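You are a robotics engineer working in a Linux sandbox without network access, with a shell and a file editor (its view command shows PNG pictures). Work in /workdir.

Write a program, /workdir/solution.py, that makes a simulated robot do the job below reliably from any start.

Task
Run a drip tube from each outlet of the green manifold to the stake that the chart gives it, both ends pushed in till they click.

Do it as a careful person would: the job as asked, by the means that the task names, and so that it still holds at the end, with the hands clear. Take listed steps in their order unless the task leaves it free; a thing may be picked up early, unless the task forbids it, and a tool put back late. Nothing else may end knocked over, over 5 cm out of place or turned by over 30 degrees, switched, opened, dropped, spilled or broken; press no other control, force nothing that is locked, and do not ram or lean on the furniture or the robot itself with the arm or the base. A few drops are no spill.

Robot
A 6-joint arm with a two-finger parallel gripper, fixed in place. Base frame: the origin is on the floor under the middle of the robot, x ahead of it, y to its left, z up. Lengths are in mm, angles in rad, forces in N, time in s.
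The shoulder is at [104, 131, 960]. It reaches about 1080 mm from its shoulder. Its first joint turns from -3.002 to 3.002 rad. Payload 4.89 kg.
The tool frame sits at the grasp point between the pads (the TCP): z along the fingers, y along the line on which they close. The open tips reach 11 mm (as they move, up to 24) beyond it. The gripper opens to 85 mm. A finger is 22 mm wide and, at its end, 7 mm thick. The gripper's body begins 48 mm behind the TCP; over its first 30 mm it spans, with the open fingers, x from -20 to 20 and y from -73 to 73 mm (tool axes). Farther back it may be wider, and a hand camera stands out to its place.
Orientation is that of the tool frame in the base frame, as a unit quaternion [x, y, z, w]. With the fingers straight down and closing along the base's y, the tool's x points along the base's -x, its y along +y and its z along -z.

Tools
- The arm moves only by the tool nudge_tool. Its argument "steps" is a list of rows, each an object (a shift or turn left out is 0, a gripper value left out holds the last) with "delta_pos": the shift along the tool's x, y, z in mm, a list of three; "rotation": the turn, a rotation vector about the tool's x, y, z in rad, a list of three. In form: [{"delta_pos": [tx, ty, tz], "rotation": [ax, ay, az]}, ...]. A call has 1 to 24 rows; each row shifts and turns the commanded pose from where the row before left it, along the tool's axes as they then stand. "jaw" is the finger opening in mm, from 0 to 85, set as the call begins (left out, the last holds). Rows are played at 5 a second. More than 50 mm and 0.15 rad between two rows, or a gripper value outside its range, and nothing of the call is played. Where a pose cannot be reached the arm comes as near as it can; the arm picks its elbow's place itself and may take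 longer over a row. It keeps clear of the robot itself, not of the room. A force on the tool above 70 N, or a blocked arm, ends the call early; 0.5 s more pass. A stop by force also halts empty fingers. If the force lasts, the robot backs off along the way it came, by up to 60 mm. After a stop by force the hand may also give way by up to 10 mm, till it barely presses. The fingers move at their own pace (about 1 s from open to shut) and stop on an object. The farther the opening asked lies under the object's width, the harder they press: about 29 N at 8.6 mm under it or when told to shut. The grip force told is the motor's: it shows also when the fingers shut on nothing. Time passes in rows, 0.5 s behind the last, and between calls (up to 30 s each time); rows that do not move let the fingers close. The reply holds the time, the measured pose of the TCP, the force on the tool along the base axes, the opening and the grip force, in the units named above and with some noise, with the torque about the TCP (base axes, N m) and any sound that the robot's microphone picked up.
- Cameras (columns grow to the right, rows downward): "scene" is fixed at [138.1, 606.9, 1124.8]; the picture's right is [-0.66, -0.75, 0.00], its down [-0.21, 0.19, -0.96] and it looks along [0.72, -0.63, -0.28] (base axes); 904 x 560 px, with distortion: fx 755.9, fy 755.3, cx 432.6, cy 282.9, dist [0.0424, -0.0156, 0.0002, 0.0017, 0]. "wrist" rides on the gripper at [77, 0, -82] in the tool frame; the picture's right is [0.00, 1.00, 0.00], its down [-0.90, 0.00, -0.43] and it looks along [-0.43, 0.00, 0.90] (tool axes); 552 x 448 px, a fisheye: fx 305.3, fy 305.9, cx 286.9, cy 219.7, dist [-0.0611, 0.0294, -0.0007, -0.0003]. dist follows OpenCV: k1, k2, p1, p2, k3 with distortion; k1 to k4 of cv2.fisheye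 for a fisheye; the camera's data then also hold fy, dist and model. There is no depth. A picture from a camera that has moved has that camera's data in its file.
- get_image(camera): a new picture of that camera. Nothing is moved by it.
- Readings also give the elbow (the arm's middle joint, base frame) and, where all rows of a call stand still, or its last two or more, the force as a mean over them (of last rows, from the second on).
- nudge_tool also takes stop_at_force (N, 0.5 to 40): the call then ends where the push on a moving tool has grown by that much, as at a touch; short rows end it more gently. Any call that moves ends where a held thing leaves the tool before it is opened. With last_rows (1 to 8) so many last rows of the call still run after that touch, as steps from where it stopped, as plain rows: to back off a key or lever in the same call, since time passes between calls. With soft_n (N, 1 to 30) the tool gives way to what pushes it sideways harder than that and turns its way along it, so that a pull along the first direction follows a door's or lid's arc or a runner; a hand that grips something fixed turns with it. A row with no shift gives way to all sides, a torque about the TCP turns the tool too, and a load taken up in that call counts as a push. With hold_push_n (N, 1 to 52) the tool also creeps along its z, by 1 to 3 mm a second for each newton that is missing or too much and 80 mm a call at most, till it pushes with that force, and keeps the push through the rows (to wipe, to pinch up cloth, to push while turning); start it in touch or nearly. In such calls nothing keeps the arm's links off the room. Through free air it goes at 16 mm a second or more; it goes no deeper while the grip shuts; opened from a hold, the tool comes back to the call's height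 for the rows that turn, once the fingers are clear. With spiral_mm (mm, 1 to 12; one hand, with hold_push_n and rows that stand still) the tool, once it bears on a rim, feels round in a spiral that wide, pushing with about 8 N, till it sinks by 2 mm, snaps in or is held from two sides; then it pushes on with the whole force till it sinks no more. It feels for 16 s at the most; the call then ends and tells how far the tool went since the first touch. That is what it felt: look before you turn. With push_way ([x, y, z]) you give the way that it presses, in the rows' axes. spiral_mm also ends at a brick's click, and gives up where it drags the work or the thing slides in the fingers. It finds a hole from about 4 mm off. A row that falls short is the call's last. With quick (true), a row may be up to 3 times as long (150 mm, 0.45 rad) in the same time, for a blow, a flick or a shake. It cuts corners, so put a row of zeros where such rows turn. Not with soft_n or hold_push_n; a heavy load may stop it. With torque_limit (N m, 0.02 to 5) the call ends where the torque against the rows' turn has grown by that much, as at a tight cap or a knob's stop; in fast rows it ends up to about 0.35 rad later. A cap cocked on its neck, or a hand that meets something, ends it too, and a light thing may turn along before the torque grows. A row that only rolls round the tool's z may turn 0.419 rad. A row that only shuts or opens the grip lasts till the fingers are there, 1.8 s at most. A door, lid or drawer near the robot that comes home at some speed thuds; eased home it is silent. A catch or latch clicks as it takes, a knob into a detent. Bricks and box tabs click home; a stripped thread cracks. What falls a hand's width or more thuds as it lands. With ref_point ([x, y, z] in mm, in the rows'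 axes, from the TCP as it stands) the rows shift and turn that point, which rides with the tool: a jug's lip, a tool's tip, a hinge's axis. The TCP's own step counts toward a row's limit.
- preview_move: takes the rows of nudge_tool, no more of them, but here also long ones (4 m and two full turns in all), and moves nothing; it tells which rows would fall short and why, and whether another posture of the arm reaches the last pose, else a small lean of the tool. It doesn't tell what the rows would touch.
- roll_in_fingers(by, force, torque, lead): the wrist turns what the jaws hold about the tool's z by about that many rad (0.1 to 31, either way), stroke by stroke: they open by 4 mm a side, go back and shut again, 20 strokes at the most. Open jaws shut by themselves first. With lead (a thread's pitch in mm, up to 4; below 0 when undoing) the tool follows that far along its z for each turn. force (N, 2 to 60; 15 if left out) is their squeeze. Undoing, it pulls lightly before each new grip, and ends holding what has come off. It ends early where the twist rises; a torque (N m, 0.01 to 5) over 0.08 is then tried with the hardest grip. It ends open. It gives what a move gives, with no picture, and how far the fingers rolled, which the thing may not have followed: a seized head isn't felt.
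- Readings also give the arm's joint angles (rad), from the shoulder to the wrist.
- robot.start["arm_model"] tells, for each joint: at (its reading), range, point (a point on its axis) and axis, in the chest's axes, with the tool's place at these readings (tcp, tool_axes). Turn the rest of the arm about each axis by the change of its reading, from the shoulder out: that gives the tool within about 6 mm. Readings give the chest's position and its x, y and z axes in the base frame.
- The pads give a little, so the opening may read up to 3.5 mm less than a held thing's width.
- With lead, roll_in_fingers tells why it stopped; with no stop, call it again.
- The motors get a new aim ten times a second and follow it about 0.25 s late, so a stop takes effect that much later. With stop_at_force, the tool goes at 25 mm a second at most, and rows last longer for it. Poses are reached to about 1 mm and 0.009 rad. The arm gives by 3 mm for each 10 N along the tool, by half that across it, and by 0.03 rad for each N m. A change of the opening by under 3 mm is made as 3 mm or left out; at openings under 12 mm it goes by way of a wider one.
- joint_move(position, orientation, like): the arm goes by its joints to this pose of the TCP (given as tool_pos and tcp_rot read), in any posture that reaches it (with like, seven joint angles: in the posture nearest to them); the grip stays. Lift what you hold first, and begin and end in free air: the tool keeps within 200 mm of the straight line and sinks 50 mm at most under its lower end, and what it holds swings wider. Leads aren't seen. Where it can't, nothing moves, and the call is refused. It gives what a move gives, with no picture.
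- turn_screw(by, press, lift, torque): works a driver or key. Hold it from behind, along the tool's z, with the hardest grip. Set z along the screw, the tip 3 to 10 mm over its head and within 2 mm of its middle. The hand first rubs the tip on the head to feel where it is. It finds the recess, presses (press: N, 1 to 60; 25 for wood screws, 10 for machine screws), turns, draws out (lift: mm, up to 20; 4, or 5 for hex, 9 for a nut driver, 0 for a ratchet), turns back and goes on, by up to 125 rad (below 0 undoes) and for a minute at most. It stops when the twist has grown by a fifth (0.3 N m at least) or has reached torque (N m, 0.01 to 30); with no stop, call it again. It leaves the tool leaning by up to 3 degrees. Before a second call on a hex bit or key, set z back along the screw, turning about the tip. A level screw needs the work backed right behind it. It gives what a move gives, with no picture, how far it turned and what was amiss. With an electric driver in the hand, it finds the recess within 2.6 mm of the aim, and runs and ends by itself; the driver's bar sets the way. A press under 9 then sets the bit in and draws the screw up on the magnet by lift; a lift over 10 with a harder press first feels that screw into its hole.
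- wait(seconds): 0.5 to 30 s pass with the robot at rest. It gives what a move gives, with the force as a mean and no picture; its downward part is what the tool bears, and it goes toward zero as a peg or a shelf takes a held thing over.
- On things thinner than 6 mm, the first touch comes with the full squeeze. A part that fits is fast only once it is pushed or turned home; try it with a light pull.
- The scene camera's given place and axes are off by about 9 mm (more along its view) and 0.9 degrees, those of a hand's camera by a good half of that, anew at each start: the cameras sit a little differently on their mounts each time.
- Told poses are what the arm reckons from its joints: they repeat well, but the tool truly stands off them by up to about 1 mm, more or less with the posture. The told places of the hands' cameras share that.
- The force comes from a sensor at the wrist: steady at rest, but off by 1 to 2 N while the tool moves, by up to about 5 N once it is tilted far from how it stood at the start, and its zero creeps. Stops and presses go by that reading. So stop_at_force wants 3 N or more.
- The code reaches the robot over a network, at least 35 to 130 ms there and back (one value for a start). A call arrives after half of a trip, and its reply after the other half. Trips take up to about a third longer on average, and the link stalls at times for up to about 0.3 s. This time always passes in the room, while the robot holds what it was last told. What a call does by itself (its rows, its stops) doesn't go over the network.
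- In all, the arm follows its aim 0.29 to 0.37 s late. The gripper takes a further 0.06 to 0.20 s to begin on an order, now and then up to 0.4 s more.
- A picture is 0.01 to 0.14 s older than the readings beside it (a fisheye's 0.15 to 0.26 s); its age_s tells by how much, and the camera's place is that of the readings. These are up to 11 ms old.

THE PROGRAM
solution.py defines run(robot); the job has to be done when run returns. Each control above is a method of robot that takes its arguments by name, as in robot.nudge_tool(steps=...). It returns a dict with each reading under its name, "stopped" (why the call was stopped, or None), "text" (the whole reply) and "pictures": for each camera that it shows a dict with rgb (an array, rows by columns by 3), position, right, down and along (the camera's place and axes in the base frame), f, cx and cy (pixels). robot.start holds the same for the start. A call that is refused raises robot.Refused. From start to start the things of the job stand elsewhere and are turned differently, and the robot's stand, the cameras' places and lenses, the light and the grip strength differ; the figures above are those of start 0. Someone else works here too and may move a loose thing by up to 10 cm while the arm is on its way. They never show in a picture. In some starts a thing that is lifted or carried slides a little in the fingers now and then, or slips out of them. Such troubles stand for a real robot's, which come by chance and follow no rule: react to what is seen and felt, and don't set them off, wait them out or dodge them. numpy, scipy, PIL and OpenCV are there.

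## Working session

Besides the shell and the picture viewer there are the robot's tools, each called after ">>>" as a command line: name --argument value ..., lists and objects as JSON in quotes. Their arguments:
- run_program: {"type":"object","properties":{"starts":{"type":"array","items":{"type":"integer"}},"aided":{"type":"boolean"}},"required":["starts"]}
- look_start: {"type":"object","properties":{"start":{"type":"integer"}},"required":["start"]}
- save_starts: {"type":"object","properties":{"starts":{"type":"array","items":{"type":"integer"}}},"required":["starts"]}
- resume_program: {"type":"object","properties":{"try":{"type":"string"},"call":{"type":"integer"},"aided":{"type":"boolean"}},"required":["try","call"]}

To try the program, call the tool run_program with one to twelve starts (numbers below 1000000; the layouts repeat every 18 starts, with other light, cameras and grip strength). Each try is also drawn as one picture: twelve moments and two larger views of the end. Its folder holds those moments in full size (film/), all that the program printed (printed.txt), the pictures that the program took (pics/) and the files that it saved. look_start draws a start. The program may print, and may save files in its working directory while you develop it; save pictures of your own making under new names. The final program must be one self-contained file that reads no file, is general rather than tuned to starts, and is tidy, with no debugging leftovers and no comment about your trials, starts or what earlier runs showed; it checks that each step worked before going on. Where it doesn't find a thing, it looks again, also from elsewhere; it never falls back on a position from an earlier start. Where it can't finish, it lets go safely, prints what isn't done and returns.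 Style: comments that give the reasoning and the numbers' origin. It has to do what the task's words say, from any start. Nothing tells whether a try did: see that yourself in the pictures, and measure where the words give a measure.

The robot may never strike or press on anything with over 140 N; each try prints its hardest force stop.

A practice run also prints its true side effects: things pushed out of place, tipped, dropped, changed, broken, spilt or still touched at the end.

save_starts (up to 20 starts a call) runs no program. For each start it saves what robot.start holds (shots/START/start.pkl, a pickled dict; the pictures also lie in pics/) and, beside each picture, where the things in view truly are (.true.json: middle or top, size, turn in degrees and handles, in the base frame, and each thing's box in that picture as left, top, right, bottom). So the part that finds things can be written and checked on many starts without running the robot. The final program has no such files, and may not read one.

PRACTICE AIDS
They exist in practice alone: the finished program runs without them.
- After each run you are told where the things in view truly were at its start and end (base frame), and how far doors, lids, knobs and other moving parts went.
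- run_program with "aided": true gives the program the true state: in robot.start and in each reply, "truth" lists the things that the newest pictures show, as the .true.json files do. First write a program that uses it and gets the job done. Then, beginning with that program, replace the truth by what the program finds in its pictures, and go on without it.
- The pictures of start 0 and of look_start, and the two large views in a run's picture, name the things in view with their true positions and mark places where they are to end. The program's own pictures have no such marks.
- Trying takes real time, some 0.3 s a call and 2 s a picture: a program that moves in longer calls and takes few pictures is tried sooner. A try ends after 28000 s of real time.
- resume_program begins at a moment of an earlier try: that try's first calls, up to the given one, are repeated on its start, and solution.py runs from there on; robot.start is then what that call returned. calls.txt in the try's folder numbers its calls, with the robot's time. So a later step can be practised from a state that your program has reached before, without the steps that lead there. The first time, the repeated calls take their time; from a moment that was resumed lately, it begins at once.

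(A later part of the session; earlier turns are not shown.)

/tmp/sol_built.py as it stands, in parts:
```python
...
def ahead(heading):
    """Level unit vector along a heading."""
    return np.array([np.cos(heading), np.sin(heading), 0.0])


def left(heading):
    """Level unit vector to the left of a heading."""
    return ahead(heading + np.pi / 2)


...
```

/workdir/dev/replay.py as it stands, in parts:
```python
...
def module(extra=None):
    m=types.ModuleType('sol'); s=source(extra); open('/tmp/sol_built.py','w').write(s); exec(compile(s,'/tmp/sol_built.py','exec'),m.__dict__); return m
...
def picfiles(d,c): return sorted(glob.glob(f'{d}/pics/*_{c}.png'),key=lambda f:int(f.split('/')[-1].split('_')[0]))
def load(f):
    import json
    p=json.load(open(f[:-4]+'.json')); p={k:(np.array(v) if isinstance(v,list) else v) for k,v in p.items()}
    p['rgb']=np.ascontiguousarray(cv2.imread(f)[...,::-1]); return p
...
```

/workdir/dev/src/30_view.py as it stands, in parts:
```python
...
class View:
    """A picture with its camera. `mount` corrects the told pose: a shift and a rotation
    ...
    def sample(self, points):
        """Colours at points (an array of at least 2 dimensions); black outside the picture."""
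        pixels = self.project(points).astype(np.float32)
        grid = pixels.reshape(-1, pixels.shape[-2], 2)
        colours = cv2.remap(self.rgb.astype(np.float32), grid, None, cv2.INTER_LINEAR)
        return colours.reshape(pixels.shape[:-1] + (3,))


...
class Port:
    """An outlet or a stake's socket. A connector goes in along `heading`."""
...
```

```bash
cd /workdir; ls -la dev dev/src; cat dev/src/10_head.py dev/src/20_arm.py
```

```text
dev:
total 48
drwxr-xr-x 3 agent agent 4096 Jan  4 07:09 .
drwxr-xr-x 7 agent agent 4096 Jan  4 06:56 ..
-rw-r--r-- 1 agent agent 2717 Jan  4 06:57 ba0.py
-rw-r--r-- 1 agent agent 3261 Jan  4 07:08 ba1.py
-rw-r--r-- 1 agent agent  554 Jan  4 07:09 build.py
-rw-r--r-- 1 agent agent  815 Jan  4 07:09 exp_survey.py
-rw-r--r-- 1 agent agent 1649 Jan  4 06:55 geo.py
-rw-r--r-- 1 agent agent 1998 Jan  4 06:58 lib0.py
-rw-r--r-- 1 agent agent  827 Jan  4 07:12 mont.py
-rw-r--r-- 1 agent agent 1140 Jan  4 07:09 rec.py
-rw-r--r-- 1 agent agent 1619 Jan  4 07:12 replay.py
drwxr-xr-x 2 agent agent 4096 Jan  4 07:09 src

dev/src:
total 40
drwxr-xr-x 2 agent agent  4096 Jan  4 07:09 .
drwxr-xr-x 3 agent agent  4096 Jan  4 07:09 ..
-rw-r--r-- 1 agent agent  1166 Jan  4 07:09 10_head.py
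-rw-r--r-- 1 agent agent  5247 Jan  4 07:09 20_arm.py
-rw-r--r-- 1 agent agent 10039 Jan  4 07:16 30_view.py
-rw-r--r-- 1 agent agent  4497 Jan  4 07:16 70_job.py
"""Run a drip tube from each outlet of the manifold to the stake that the chart gives it.

Lengths are in mm, angles in rad and forces in N. Positions are in the base frame.
"""
import itertools

import cv2
import numpy as np
from scipy import ndimage
from scipy.optimize import least_squares, linear_sum_assignment
from scipy.spatial.transform import Rotation

DEG = np.pi / 180
UP = np.array([0.0, 0.0, 1.0])

# Nominal sizes of the parts, measured in pictures. They differ by some percent, so they
# only guide searches and set clearances; whatever has to fit is measured on the spot.
LINES = 6
OUTLET_PITCH, OUTLET_HEIGHT = 36.0, 40.0
STAKE_HALF = 13.0


class Trouble(Exception):
    """A step did not work out."""


def ahead(heading):
    """Level unit vector along a heading."""
    return np.array([np.cos(heading), np.sin(heading), 0.0])


def left(heading):
    """Level unit vector to the left of a heading."""
    return ahead(heading + np.pi / 2)


def heading_of(vector):
    return np.arctan2(vector[1], vector[0])


def wrap(angle):
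    return (angle + np.pi) % (2 * np.pi) - np.pi


def norm(vectors):
    return np.linalg.norm(vectors, axis=-1)


# ---------------------------------------------------------------------------- the arm

class Pose:
    """A pose of the tool. The hand faces along `heading`, its camera behind it; `tilt` swings
    the fingertips forward from straight down, and `roll` swings them to the left."""

    def __init__(self, position, heading, tilt=0.0, roll=0.0):
        self.position = np.array(position, float)
        self.heading, self.tilt, self.roll = heading, tilt, roll
        turn = Rotation.from_euler("ZXY", [heading, roll, -tilt])
        self.axes = turn.as_matrix() * [-1, 1, -1]

    @classmethod
    def read(cls, reading):
        axes = Rotation.from_quat(reading["tcp_rot"]).as_matrix() * [-1, 1, -1]
        heading, roll, back = Rotation.from_matrix(axes).as_euler("ZXY")
        return cls(reading["tool_pos"], heading, -back, roll)

    def at(self, position):
        return Pose(position, self.heading, self.tilt, self.roll)

    def shifted(self, shift):
        return self.at(self.position + shift)

    def at_height(self, z):
        return self.at([*self.position[:2], z])

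    def carrying(self, tool_point):
        """The pose that brings this point of the tool, not the TCP, to the position."""
        return self.shifted(-self.axes @ tool_point)


class Arm:
    """Turns poses into rows of nudge_tool. Rows count from the commanded pose, which no
    reading tells, so it is kept here as `aim`."""

    STILL = {"delta_pos": [0, 0, 0]}

    def __init__(self, robot):
        self.robot = robot
        self.reading = robot.start
        self.aim = Pose.read(robot.start)
        self.heard = ""
        model = robot.start["arm_model"]
        point, axis = np.array(model["point"]), np.array(model["axis"])
        self.shoulder = point[0] + robot.start["chest position"]
        self.hand_length = (model["tcp"] - point[5]) @ axis[6]
        self.wrist_length = abs((point[6] - point[5]) @ axis[5])
        self.side_offset = (point[5] - point[0]) @ axis[1]
        self.length = norm(np.cross(point[[3, 4]] - point[[1, 3]], axis[1])).sum()
        self.turn_limit = model["range"][6][1]

    @property
    def pose(self):
        return Pose.read(self.reading)

    @property
    def opening(self):
        return self.reading["opening"]

    @property
    def force(self):
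        return np.array(self.reading.get("mean force", self.reading["contact_force"]))

    def _plane(self, pose):
        """The wrist's middle as seen from the shoulder, and the heading of the arm's plane."""
        wrist = pose.position - self.hand_length * pose.axes[:, 2] - self.shoulder
        return wrist, heading_of(wrist) - np.arcsin(min(1, self.side_offset / norm(wrist[:2])))

    def spare_reach(self, pose):
        """By how much upper arm and forearm are short of being stretched straight."""
        wrist, plane = self._plane(pose)
        link = np.cross(pose.axes[:, 2], left(plane))
        return self.length - norm(wrist - self.wrist_length * link / norm(link))

    def _angles(self, pose):
        """Heading, tilt and roll, the heading counted so that the last joint stays in range."""
        plane = self._plane(pose)[1]
        limit = self.turn_limit - 0.05
        return np.array([plane + np.clip(wrap(pose.heading - plane), -limit, limit), pose.tilt, pose.roll])

    def move(self, *way, step=48.0, rest=0, **options):
        """Go straight from pose to pose and stand for `rest` rows. False if it was stopped."""
        poses = [self.aim]
        for goal in way:
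            start, a, b = poses[-1].position, self._angles(poses[-1]), self._angles(goal)
            turn = np.abs(b - a).sum()
            count = int(max(1, np.ceil(norm(goal.position - start) / step), np.ceil(turn / 0.145)))
            for t in np.arange(1, count + 1) / count:
                poses.append(Pose(start + t * (goal.position - start), *(a + t * (b - a))))
        rows = [{"delta_pos": ((q.position - p.position) @ p.axes).tolist(),
                 "rotation": Rotation.from_matrix(p.axes.T @ q.axes).as_rotvec().round(7).tolist()}
                for p, q in zip(poses, poses[1:])] + [self.STILL] * rest
        for first in range(0, len(rows), 24):
            self.reading = self.robot.nudge_tool(steps=rows[first:first + 24], **options)
            self.heard += self.reading["text"]
            self.aim = poses[min(first + 24, len(poses) - 1)]
            stopped = self.reading["stopped"]
            if stopped:
                turned = not np.allclose(poses[0].axes, self.aim.axes, atol=1e-4)
                self.aim = self.pose if turned or "measured one" in stopped else self.aim.at(self.pose.position)
                return False
        # Each pose is reached with a scatter under 1 mm, which is averaged; more is a real offset.
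        error = self.pose.position - self.aim.position
        if "hold_push_n" in options:
            self.aim = self.aim.shifted(error)
        elif way and norm(self.force) < 4:
            self.aim = self.aim.shifted(error * (1.0 if norm(error) > 2.5 else 0.25))
        return True

    def grip(self, jaw):
        """Set the opening and wait for the fingers, which take 5 rows from open to shut."""
        self.move(rest=2 + int(abs(self.opening - jaw) / 17), jaw=jaw)
```

```bash
cd /workdir; cat dev/src/30_view.py dev/src/70_job.py
```

```text
# ---------------------------------------------------------------------------- pictures

class View:
    """A picture with its camera. `mount` corrects the told pose: a shift and a rotation
    vector, both in the camera's axes."""

    def __init__(self, picture, mount=np.zeros(6)):
        self.picture = picture
        self.rgb = picture["rgb"]
        u, _, vt = np.linalg.svd(np.array([picture["right"], picture["down"], picture["along"]]).T)
        self.position = picture["position"] + u @ vt @ mount[:3]
        self.axes = u @ vt @ Rotation.from_rotvec(mount[3:]).as_matrix()
        self.focal = np.array([picture["f"], picture.get("fy", picture["f"])])
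        self.centre = np.array([picture["cx"], picture["cy"]])
        self.dist = np.array(picture.get("dist", np.zeros(5)), float)
        self.fisheye = picture.get("model") == "fisheye"

    def project(self, points):
        q = (np.asarray(points, float) - self.position) @ self.axes
        r = np.hypot(q[..., 0], q[..., 1]) + 1e-9
        if self.fisheye:
            t, terms = np.arctan2(r, q[..., 2]), self.dist[:4]
        else:
            t, terms = r / np.maximum(q[..., 2], 1e-3), self.dist[[0, 1, 4]]
        bent = t * np.polyval([*terms[::-1], 1], t * t)
        return q[..., :2] * (bent / r)[..., None] * self.focal + self.centre

    def rays(self, pixels):
        pixels = np.asarray(pixels, float)
        undistort = cv2.fisheye.undistortPoints if self.fisheye else cv2.undistortPoints
        flat = undistort(((pixels - self.centre) / self.focal).reshape(-1, 1, 2), np.eye(3), self.dist)[:, 0]
        rays = np.c_[flat, np.ones(len(flat))] @ self.axes.T
        return (rays / norm(rays)[:, None]).reshape(pixels.shape[:-1] + (3,))

    def on_plane(self, pixels, point, normal=UP):
        rays = self.rays(pixels)
        return self.position + rays * ((point - self.position) @ normal / (rays @ normal))[..., None]

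    def sample(self, points):
        """Colours at points (an array of at least 2 dimensions); black outside the picture."""
        pixels = self.project(points).astype(np.float32)
        grid = pixels.reshape(-1, pixels.shape[-2], 2)
        colours = cv2.remap(self.rgb.astype(np.float32), grid, None, cv2.INTER_LINEAR)
        return colours.reshape(pixels.shape[:-1] + (3,))


def triangulate(sightings):
    """The point nearest to the rays of (view, pixel) pairs."""
    across = [np.eye(3) - np.outer(ray, ray) for ray in (view.rays(pixel) for view, pixel in sightings)]
    return np.linalg.solve(sum(across), sum(a @ view.position for a, (view, _) in zip(across, sightings)))


def disc(radius):
    return cv2.getStructuringElement(cv2.MORPH_ELLIPSE, (2 * radius + 1,) * 2)


def is_green(rgb):
    """The manifold's paint, about (40, 85, 55). Leaves have less blue than red."""
    r, g, b = np.moveaxis(np.asarray(rgb, np.float32), -1, 0)
    return (g > 1.35 * r + 3) & (g > 1.08 * b) & (b > 0.85 * r)


def find_outlet_row(view):
    """The outlets from left to right, or None: an evenly spaced, level row of white marks on
    green, with more marks (the numbers) above it. The nominal pitch gives their distance."""
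    rgb = cv2.GaussianBlur(view.rgb, (0, 0), 0.7)
    green = is_green(rgb)
    solid = cv2.morphologyEx(green.astype(np.uint8), cv2.MORPH_CLOSE, disc(7))
    labels, count = ndimage.label(cv2.morphologyEx(solid, cv2.MORPH_OPEN, disc(3)))
    best, row = 0.12, None
    for label in 1 + np.flatnonzero(np.bincount(labels.ravel(), minlength=count + 1)[1:] > 400):
        hull = cv2.convexHull(np.argwhere(labels == label)[:, ::-1].astype(np.int32))
        patch = cv2.fillConvexPoly(np.zeros_like(solid), hull, 1) > 0
        white = patch & (rgb.min(2) > 1.2 * np.median(rgb[patch & green, 1]))
        marks, found = ndimage.label(white, np.ones((3, 3)))
        share = np.bincount(marks.ravel(), minlength=found + 1)[1:] / patch.sum()
        kept = 1 + np.flatnonzero((share > 0.002) & (share < 0.05))
        if not LINES < len(kept) < 30:
            continue
        pixels = np.array(ndimage.center_of_mass(white, marks, kept))[:, ::-1]
        if view.rays(pixels)[:, 2].max() > -0.1:
            continue
        level = view.on_plane(pixels, view.position - UP) - view.position
        for a, b in itertools.permutations(level, 2):
            pitch = norm(b - a) / (LINES - 1)
            gaps = norm(np.linspace(a, b, LINES)[:, None] - level) / pitch
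            above = np.cross(b - a, level - a)[:, 2] / norm(b - a) / pitch
            if np.cross(b, a)[2] > 0 and gaps.min(1).max() < best and (above > 0.4).sum() >= 4:
                best = gaps.min(1).max()
                row = view.position + level[gaps.argmin(1)] * OUTLET_PITCH / pitch
    return row


def find_dark_dots(view):
    """Pixels that may be holes, best first: spots darker than all of a ring round them."""
    light = cv2.GaussianBlur(view.rgb.max(2).astype(np.float32), (0, 0), 0.6)
    radii = np.array([2.5, 3.3, 4.3, 5.6, 7.3, 9.5])
    scores = []
    for radius in radii:
        shifts = radius * np.array([ahead(a)[:2] * [1, 0.85] for a in np.arange(12) * 30 * DEG])
        ring = np.min([cv2.warpAffine(light, np.c_[np.eye(2), s], light.shape[::-1]) for s in shifts], 0)
        scores.append((ring - cv2.GaussianBlur(light, (0, 0), radius / 5)) / (ring + 30))
    score = np.max(scores, 0)
    peaks = np.argwhere((score > 0.3) & (score == cv2.dilate(score, disc(5))))
    return sorted((p[::-1].astype(float) for p in peaks), key=lambda p: -score[int(p[1]), int(p[0])])


def find_hole(view, guess, heading, search=5.0):
    """Pixel of the middle of the 6 mm hole near `guess` on an upright face, or None."""
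    cell = 0.25
    grid = np.arange(-search - 8, search + 8.1, cell)
    x, y = np.meshgrid(grid, grid)
    face = view.sample(guess + x[..., None] * left(heading) + y[..., None] * UP).max(-1)
    r = np.hypot(*np.mgrid[-26:27, -26:27]) * cell

    def mean_over(image, where):
        return cv2.filter2D(image, -1, (where / where.sum()).astype(np.float32))

    rim = (r > 4.3) & (r < 6)
    dark, light = mean_over(face, r < 2), mean_over(face, rim)
    uneven = np.sqrt(np.maximum(mean_over(face * face, rim) - light ** 2, 0))
    score = np.where(np.hypot(x, y) <= search, (light - dark - 1.5 * uneven) / (light + 20), 0)
    peak = np.unravel_index(score.argmax(), score.shape)
    if score[peak] < 0.3:
        return None
    darkness = np.clip((0.6 - (face - dark[peak]) / (light[peak] - dark[peak])) / 0.4, 0, 1)
    cx, cy = x[peak], y[peak]
    for _ in range(3):
        weight = darkness * (np.hypot(x - cx, y - cy) < 4.5)
        cx, cy = np.average(x, weights=weight), np.average(y, weights=weight)
    return view.project(guess + cx * left(heading) + cy * UP)


def faces(view, port):
    """Whether a hole is near enough and seen squarely enough (within 60 degrees) to be measured."""
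    sight = port.position - view.position
    return norm(sight) < 340 and sight @ ahead(port.heading) > 0.5 * norm(sight)


class Port:
    """An outlet or a stake's socket. A connector goes in along `heading`."""

    def __init__(self, position, heading):
        self.position, self.heading = position, heading
        self.name = ""
        self.plugged = False


def adjust(pictures, ports, mount):
    """Fit the hand camera's mount and the holes' places to all sightings. Returns the mount."""
    sightings = []
    for picture in pictures:
        view = View(picture, mount)
        pixels = {k: find_hole(view, p.position, p.heading, 7) for k, p in enumerate(ports) if faces(view, p)}
        seen = [k for k, pixel in pixels.items() if pixel is not None]
        if seen:
            sightings.append((picture, seen, np.array([pixels[k] for k in seen])))
    places = np.ravel([port.position for port in ports])

    def errors(x):
        points = x[6:].reshape(-1, 3)
        misses = [(View(pic, x[:6]).project(points[seen]) - pixels).ravel() for pic, seen, pixels in sightings]
        # Priors, weighed against 0.2 px: the mount is good to 3 mm and 6 mrad per axis.
        return np.concatenate(misses + [x[:3] * 0.2 / 3, x[3:6] * 0.2 / 0.006, (x[6:] - places) * 0.2 / 20])

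    fit = least_squares(errors, np.r_[mount, places], loss="soft_l1", f_scale=0.3, x_scale="jac")
    for port, place in zip(ports, fit.x[6:].reshape(-1, 3)):
        port.position = place
    print("adjust", fit.x[:3].round(2), (fit.x[3:6] / DEG).round(2), [len(s[1]) for s in sightings], np.abs(fit.fun).max().round(2), fit.fun.std().round(2))  # DEV
    return fit.x[:6]


def find_stakes(views, middle, heading):
    """Sockets of the stakes: dots that agree in three views and sit in an evenly coloured face."""
    dots = [find_dark_dots(view)[:40] for view in views]
    stakes = []
    for i, j in itertools.combinations(range(len(views)), 2):
        for a, b in itertools.product(dots[i], dots[j]):
            point = triangulate([(views[i], a), (views[j], b)])
            offset = point - middle
            if (norm(views[i].project(point) - a) > 2 or not 20 < offset[2] < 120
                    or abs(offset @ ahead(heading)) > 150 or abs(offset @ left(heading)) < 120
                    or any(norm(point - stake.position) < 20 for stake in stakes)):
                continue
            sightings = [(view, find_hole(view, point, heading, 3)) for view in views]
            sightings = [(view, pixel) for view, pixel in sightings if pixel is not None]
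            if len(sightings) >= 2:
                stake = Port(triangulate(sightings), heading)
                rings = [face_colours(view, stake) for view, _ in sightings]
                if sum(norm(ring.std(0)) < 0.15 * norm(ring.mean(0)) for ring in rings) >= 2:
                    stakes.append(stake)
    return stakes


def face_colours(view, port):
    """Colours on a ring of 8 mm round a hole: outside its rim, inside a stake's face."""
    angles = np.arange(0, 360, 15)[:, None] * DEG
    return view.sample(port.position + 8 * (np.cos(angles) * left(port.heading) + np.sin(angles) * UP))


# ---------------------------------------------------------------------------- the job

class Job:
    def __init__(self, robot):
        self.robot = robot
        self.arm = Arm(robot)
        self.mount = np.zeros(6)

    def look(self, *way, **options):
        """Go along the way, let the arm settle (pictures are up to 0.26 s old) and take a picture."""
        if way:
            self.arm.move(*way, rest=2, **options)
        return View(self.robot.get_image(camera="wrist")["pictures"]["wrist"], self.mount)

    def viewpoint(self, target, distance, heading, tilt, roll=0.0, below=0.0):
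        """The pose from which the hand camera has the target `below` rad under its axis, where
        the fingers don't hide it; drawn back toward the shoulder if it is out of reach."""
        angle = np.arcsin(0.43) - below
        sight = np.array([77.0, 0, -82]) + distance * np.array([-np.sin(angle), 0, np.cos(angle)])
        pose = Pose(target, heading, tilt, roll).carrying(sight)
        while self.arm.spare_reach(pose) < 15:
            pose = pose.shifted(-5 * ahead(heading_of(pose.position - self.arm.shoulder)))
        return pose

    def find_manifold(self):
        """The outlets, to a cm or two. The hand pans at its starting height until it sees them."""
        height, shoulder = self.arm.aim.position[2], self.arm.shoulder
        # The scene camera is aimed at the work from about a metre, so the pan begins there.
        scene = self.robot.start["pictures"]["scene"]
        likely = scene["position"] + 1000 * np.array(scene["along"]) - shoulder
        for radius, pan in itertools.product((520, 620, 420), (0, 15, -15, 35, -35, 60, -60)):
            heading = heading_of(likely) + pan * DEG
            view = self.look(Pose(shoulder + radius * ahead(heading), heading, 22 * DEG).at_height(height))
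            row = find_outlet_row(view)
            if row is not None:
                return row
        raise Trouble("the manifold was not found")

    def survey_manifold(self):
        """Measure the outlets and, by turning the hand about all axes, the camera's mount."""
        row = self.find_manifold()
        pictures, sightings = [], []
        for distance, turn, tilt, roll in ((300, 0, 25, 0), (240, 40, 15, 0), (230, 0, 20, -25), (210, 0, 38, 0),
                                           (230, 0, 20, 25), (240, -40, 15, 0), (200, 0, 12, 0)):
            heading = heading_of(row[0] - row[-1]) - np.pi / 2
            view = self.look(self.viewpoint(row.mean(0), distance, heading + turn * DEG, tilt * DEG, roll * DEG))
            pictures.append(view.picture)
            seen = find_outlet_row(view)
            if seen is not None:
                sightings.append([(view, pixel) for pixel in view.project(seen)])
                row = np.array([triangulate(s) for s in zip(*sightings)]) if len(sightings) > 1 else seen
        print("rows seen", len(sightings))  # DEV
        if len(sightings) < 2:
            raise Trouble("the outlets could not be measured")
        self.outlets = [Port(place, heading) for place in row]
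        for _ in range(2):
            self.mount = adjust(pictures, self.outlets, self.mount)
        row = np.array([outlet.position for outlet in self.outlets])
        self.middle, self.heading = row.mean(0), heading_of(row[0] - row[-1]) - np.pi / 2
        for number, outlet in enumerate(self.outlets, 1):
            outlet.heading, outlet.name = self.heading, f"outlet {number}"
        self.bench = self.middle[2] - OUTLET_HEIGHT
        return pictures

    def survey_stakes(self, pictures):
        """Measure the sockets in the planters on either side of the manifold."""
        self.stakes = []
        for side in (1, -1):
            target = self.middle + side * 265 * left(self.heading) + 60 * UP
            views = []
            for distance, turn, tilt, shift in ((250, 0, 30, 0), (200, 25, 25, 0), (200, -25, 25, 0)):
                pose = self.viewpoint(target + shift * left(self.heading), distance, self.heading + turn * DEG, tilt * DEG)
                views.append(self.look(pose))
            found = find_stakes(views, self.middle, self.heading)
            self.stakes += [s for s in found if side * (s.position - self.middle) @ left(self.heading) > 0]
            pictures = pictures + [view.picture for view in views]
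        self.stakes.sort(key=lambda stake: -stake.position @ left(self.heading))
        self.mount = adjust(pictures, self.outlets + self.stakes, self.mount)
```

```bash
cd /workdir; cat dev/build.py dev/rec.py dev/exp_survey.py dev/replay.py dev/mont.py
```

```text
import sys,glob,re
def source(extra=None,final=False):
    s=''.join(open(f).read() for f in sorted(glob.glob('/workdir/dev/src/*.py')))
    if final: return ''.join(l for l in s.splitlines(True) if not l.rstrip().endswith('# DEV')).rstrip()+'\n'
    if extra: s+=open(f'/workdir/dev/{extra}').read()
    return s+open('/workdir/dev/rec.py').read()
if __name__=='__main__':
    a=sys.argv[1] if len(sys.argv)>1 else None
    s=source(final=True) if a=='final' else source(a)
    compile(s,'solution.py','exec'); open('/workdir/solution.py','w').write(s)

# ---- development wrapper
robot_job = []
_run = run
def run(robot):
    import pickle, builtins, traceback
    if getattr(robot, '__dict__', {}).get('replay'): return _run(robot)
    log = []; out = open('out.txt', 'w'); now=[0,0]
    def strip(r): return {k: (v if k != 'pictures' else {c: {a: b for a, b in p.items() if a != 'rgb'} for c, p in v.items()}) for k, v in r.items()}
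    class R:
        start = robot.start; Refused = robot.Refused
        def __getattr__(s, name):
            def f(**k):
                r = getattr(robot, name)(**k); log.append((name, k, strip(r)))
                now[0]=r.get('time',now[0]); now[1]+=name=='get_image' and k['camera']=='wrist'
                return r
            return f
    def p(*a, **k): builtins.print(f'[c{len(log)} p{now[1]} {now[0]:.0f}s]', *a, file=out, flush=True)
    globals()['print'] = p
    np.set_printoptions(precision=2, suppress=True, linewidth=200, legacy='1.25')
    try: _run(R())
    except Exception: out.write(traceback.format_exc()); builtins.print('EXCEPTION')
    finally:
        pickle.dump((strip(robot.start), log), open('log.pkl', 'wb')); out.close()
def run(robot):
    job = Job(robot); arm=job.arm
    robot_job.append(job)
    pictures = job.survey_manifold()
    job.chartviews=[job.look(job.viewpoint(job.middle+130*ahead(job.heading)+80*UP, 380, job.heading, 38*DEG))]
    job.survey_stakes(pictures)
    F=np.array([ahead(job.heading),left(job.heading),UP])
    print('middle',job.middle.round(1),np.degrees(job.heading).round(1))
    for p in job.outlets[::5]+job.stakes:
        need=next((t for t in range(60) if arm.spare_reach(Pose(p.position,p.heading,t*DEG).carrying(np.array([-13,0,21])))>12),99)
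        print((F@(p.position-job.middle)).round(1),need)
    job.tops=[]
    for v in (-250,0,250):
        T=job.middle-165*ahead(job.heading)+v*left(job.heading)-40*UP
        job.tops.append(job.look(job.viewpoint(T,340,job.heading,0,below=15*DEG)))
import pickle,glob,cv2,numpy as np,types,sys
from build import source
np.set_printoptions(precision=2,suppress=True,linewidth=200,legacy='1.25')
def module(extra=None):
    m=types.ModuleType('sol'); s=source(extra); open('/tmp/sol_built.py','w').write(s); exec(compile(s,'/tmp/sol_built.py','exec'),m.__dict__); return m
class End(BaseException): pass
def rundir(run):
    a=str(run).split('_')
    return glob.glob(f'/workdir/runs/{int(a[0]):03d}_'+(f'start{a[1]}' if len(a)>1 else '*'))[0]
def picfiles(d,c): return sorted(glob.glob(f'{d}/pics/*_{c}.png'),key=lambda f:int(f.split('/')[-1].split('_')[0]))
def load(f):
    import json
    p=json.load(open(f[:-4]+'.json')); p={k:(np.array(v) if isinstance(v,list) else v) for k,v in p.items()}
    p['rgb']=np.ascontiguousarray(cv2.imread(f)[...,::-1]); return p
class Replay:
    class Refused(Exception): pass
    def __init__(s,run,until=10**9):
        s.replay=True; s.dir=rundir(run); s.start,s.log=pickle.load(open(s.dir+'/log.pkl','rb')); s.i=0; s.until=until
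        s.files={c:picfiles(s.dir,c) for c in ('scene','wrist')}; s.n={'scene':0,'wrist':0}; s.fill(s.start)
    def fill(s,r):
        for c,p in r['pictures'].items():
            p['rgb']=np.ascontiguousarray(cv2.imread(s.files[c][s.n[c]])[...,::-1]); s.n[c]+=1
    def __getattr__(s,name):
        def f(**k):
            if s.i>=min(len(s.log),s.until): raise End()
            n,kk,r=s.log[s.i]; s.i+=1
            if n!=name: print('DIVERGED at',s.i,n,name); raise End()
            r=dict(r); r['pictures']={c:dict(p) for c,p in r['pictures'].items()}; s.fill(r); return r
        return f
import sys,glob,cv2,numpy as np
# mont.py run_dir kind cols scale [indices...]
run,kind,cols,scale=sys.argv[1],sys.argv[2],int(sys.argv[3]),float(sys.argv[4])
from replay import rundir
run=rundir(run)
fs=sorted(glob.glob(f'{run}/pics/*_{kind}.png'),key=lambda f:int(f.split('/')[-1].split('_')[0]))
allf=list(fs)
if len(sys.argv)>5: fs=eval('fs['+sys.argv[5]+']') if ':' in sys.argv[5] else [fs[int(i)] for i in sys.argv[5:]]
ims=[]
for f in fs:
    ix=allf.index(f)
    im=cv2.imread(f)
    if kind=='wrist': im=im[::-1,::-1]
    im=cv2.resize(im,None,fx=scale,fy=scale,interpolation=cv2.INTER_AREA)
    cv2.putText(im,'p%d'%ix,(3,im.shape[0]-5),0,.5,(0,255,255),1); ims.append(im)
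while len(ims)%cols: ims.append(ims[0]*0)
cv2.imwrite(f'/tmp/{kind}.png',np.vstack([np.hstack(ims[i:i+cols]) for i in range(0,len(ims),cols)]))
```

View /workdir/start0/pics/000_scene.png

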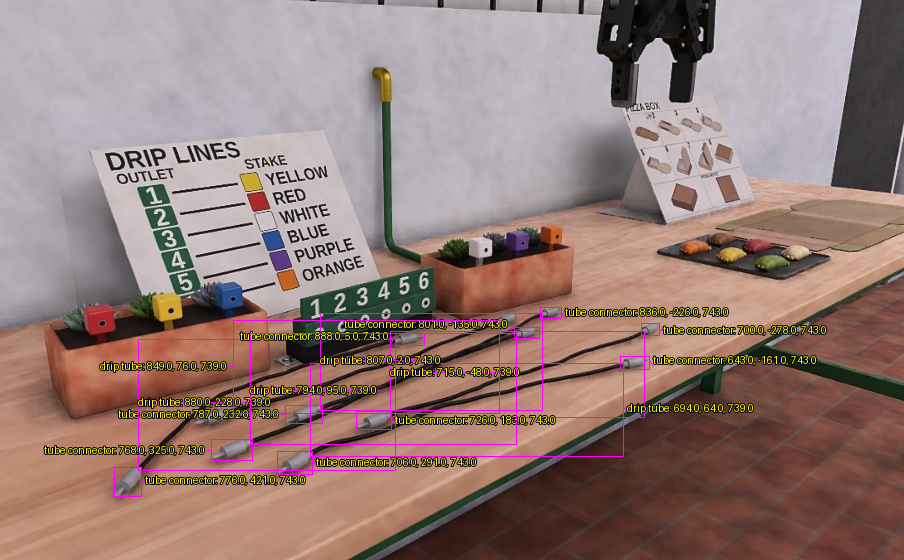

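```bash
cd /workdir; cat runs/008_start4/out.txt; cat runs/007_start0/out.txt; ls runs; cat runs/007_start0/pics/020_wrist.json
```

```text
[c16 p8 21s] rows seen 7
[c16 p8 21s] adjust [ 0.58  0.82 -2.51] [ 0.1   0.34 -0.01] [6, 3, 6, 6, 6, 3, 6] 0.63 0.18
[c16 p8 21s] adjust [ 0.51  0.8  -2.59] [0.1  0.34 0.  ] [6, 2, 6, 6, 6, 3, 6] 0.63 0.18
[c30 p15 39s] adjust [ 1.22  0.88 -2.68] [ 0.12  0.25 -0.23] [7, 4, 7, 9, 7, 3, 6, 4, 5, 3, 4, 3, 5] 0.66 0.19
[c30 p15 39s] middle [923.2  40.  773.2] -0.7
[c30 p15 39s] [-0.1 90.3 -0.1] 0
[c30 p15 39s] [ -0.  -89.6   0.1] 0
[c30 p15 39s] [ 18.6 342.2  62.2] 15
[c30 p15 39s] [ 17.3 270.3  62.2] 8
[c30 p15 39s] [ 16.1 198.4  62.1] 2
[c30 p15 39s] [   0.4 -192.5   61.9] 0
[c30 p15 39s] [   0.5 -264.6   61.9] 0
[c30 p15 39s] [   0.5 -336.6   62. ] 2
[c2 p1 2s] bar [912.25  49.19 791.65]
[c4 p2 3s] bar [913.6   47.06 795.89]
[c20 p10 22s] rows seen 5
[c20 p10 22s] adjust [-1.73 -0.93  0.68] [-0.34 -0.6  -0.42] [6, 3, 6, 6, 6, 3, 6] 0.35 0.12
[c20 p10 22s] adjust [-1.73 -0.93  0.68] [-0.34 -0.6  -0.42] [6, 3, 6, 6, 6, 3, 6] 0.35 0.12
[c34 p17 40s] adjust [-1.94 -1.22 -0.1 ] [-0.39 -0.54  0.23] [7, 4, 6, 8, 8, 3, 7, 4, 5, 3, 4, 3, 5] 0.57 0.15
[c34 p17 40s] middle [911.5  43.2 776. ] 2.1
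[c34 p17 40s] [ 0.5 90.1 -0.1] 0
[c34 p17 40s] [ -0.7 -89.9  -0. ] 0
[c34 p17 40s] [ 43.4 334.   62.2] 13
[c34 p17 40s] [ 34.4 262.5  62.2] 6
[c34 p17 40s] [ 25.2 191.1  62.2] 0
[c34 p17 40s] [ -17.1 -194.    62. ] 0
[c34 p17 40s] [ -26.1 -265.4   62.3] 0
[c34 p17 40s] [ -35.  -336.8   62.4] 0
002_start0
003_start0
004_start0
005_start0
006_start1
006_start13
006_start5
007_start0
007_start1
007_start2
007_start3
007_start4
007_start5
007_start6
007_start7
007_start8
008_start10
008_start11
008_start12
008_start13
008_start14
008_start15
008_start16
008_start17
008_start4
008_start6
008_start7
008_start9cat: runs/007_start0/pics/020_wrist.json: No such file or directory
```

```bash
cd /workdir/dev; ls ../runs/007_start0/pics | tail -8; cat > data.py <<'EOF'
import re,numpy as np,json,glob
from replay import *
def nums(s): return np.array([float(x) for x in re.findall(r'-?\d+\.?\d*',s)])
def survey(S,m):
    d=f'/workdir/runs/{"007" if S in (0,1,2,3,5,8) else "008"}_start{S}'
    L=[l.split('] ',1)[1] for l in open(d+'/out.txt')]
    a=nums([l for l in L if l.startswith('adjust')][-1]); mount=np.r_[a[:3],a[3:6]*np.pi/180]
    i=[k for k,l in enumerate(L) if l.startswith('middle')][0]; a=nums(L[i]); mid=a[:3]; h=a[3]*np.pi/180
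    F=np.array([m.ahead(h),m.left(h),m.UP])
    st=[m.Port(mid+nums(l)[:3]@F,h) for l in L[i+3:i+9]]
    views=[m.View(load(f),mount) for f in picfiles(d,'wrist')]
    scene=m.View(load(picfiles(d,'scene')[0]))
    return types.SimpleNamespace(dir=d,mount=mount,middle=mid,heading=h,F=F,stakes=st,views=views,tops=views[-3:],chart=views[-10],stakeviews=views[-9:-3],calib=views[-17:-10],scene=scene)
EOF
cat > /tmp/ortho.py <<'EOF'
import sys; sys.path.insert(0,'/workdir/dev')
from data import *
m=module('exp_survey.py')
ims=[]
for S in map(int,sys.argv[1:]):
    s=survey(S,m)
    u,v=np.mgrid[80:-380:-1.0,480:-480:-1.0]
    P=s.middle+u[...,None]*s.F[0]+v[...,None]*s.F[1]+(-40+4)*m.UP
    best=np.argmin([np.abs(v-c) for c in (-250,0,250)],0)
    im=np.choose(best[...,None],[t.sample(P) for t in s.tops]).astype(np.uint8)[...,::-1].copy()
    cv2.putText(im,str(S),(5,25),0,1,(0,255,255),2); ims.append(im)
cv2.imwrite('/tmp/o.png',np.vstack([np.hstack(ims[i:i+2]) for i in range(0,len(ims),2)]))
EOF
python3 /tmp/ortho.py 0 1 2 3 4 5
```

```text
039_wrist.json
039_wrist.png
042_wrist.json
042_wrist.png
044_wrist.json
044_wrist.png
046_wrist.json
046_wrist.png
```

View /tmp/o.png

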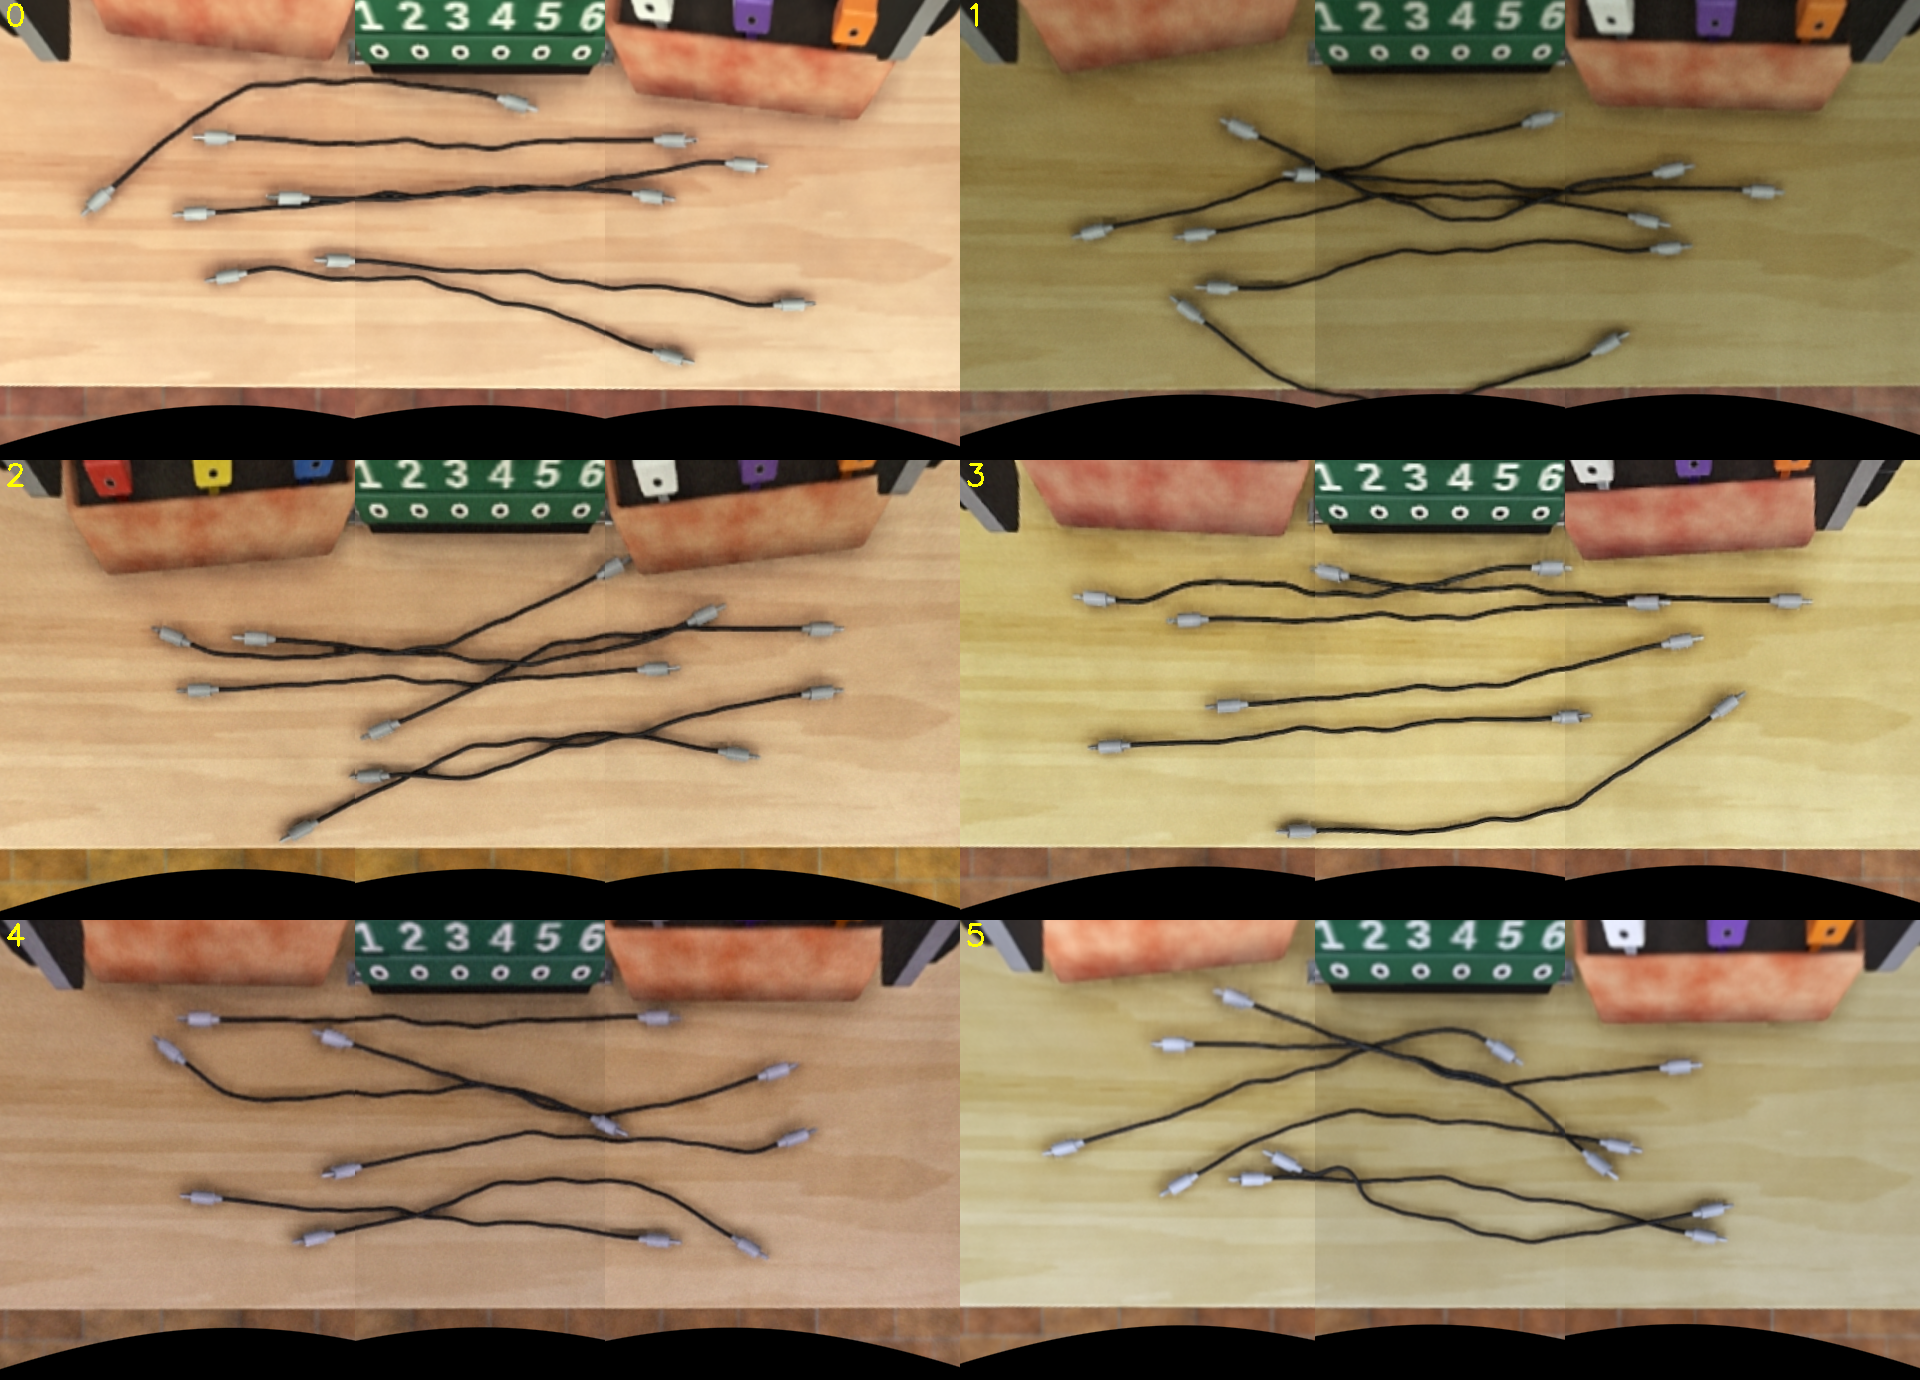

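```bash
cd /workdir/dev; python3 /tmp/ortho.py 6 7 8 9 10 11 12 13 14 15 16 17; python3 -c "
import cv2; im=cv2.imread('/tmp/o.png'); cv2.imwrite('/tmp/o.png',cv2.resize(im,None,fx=.72,fy=.72,interpolation=cv2.INTER_AREA))"
```

```text
(no output)
```

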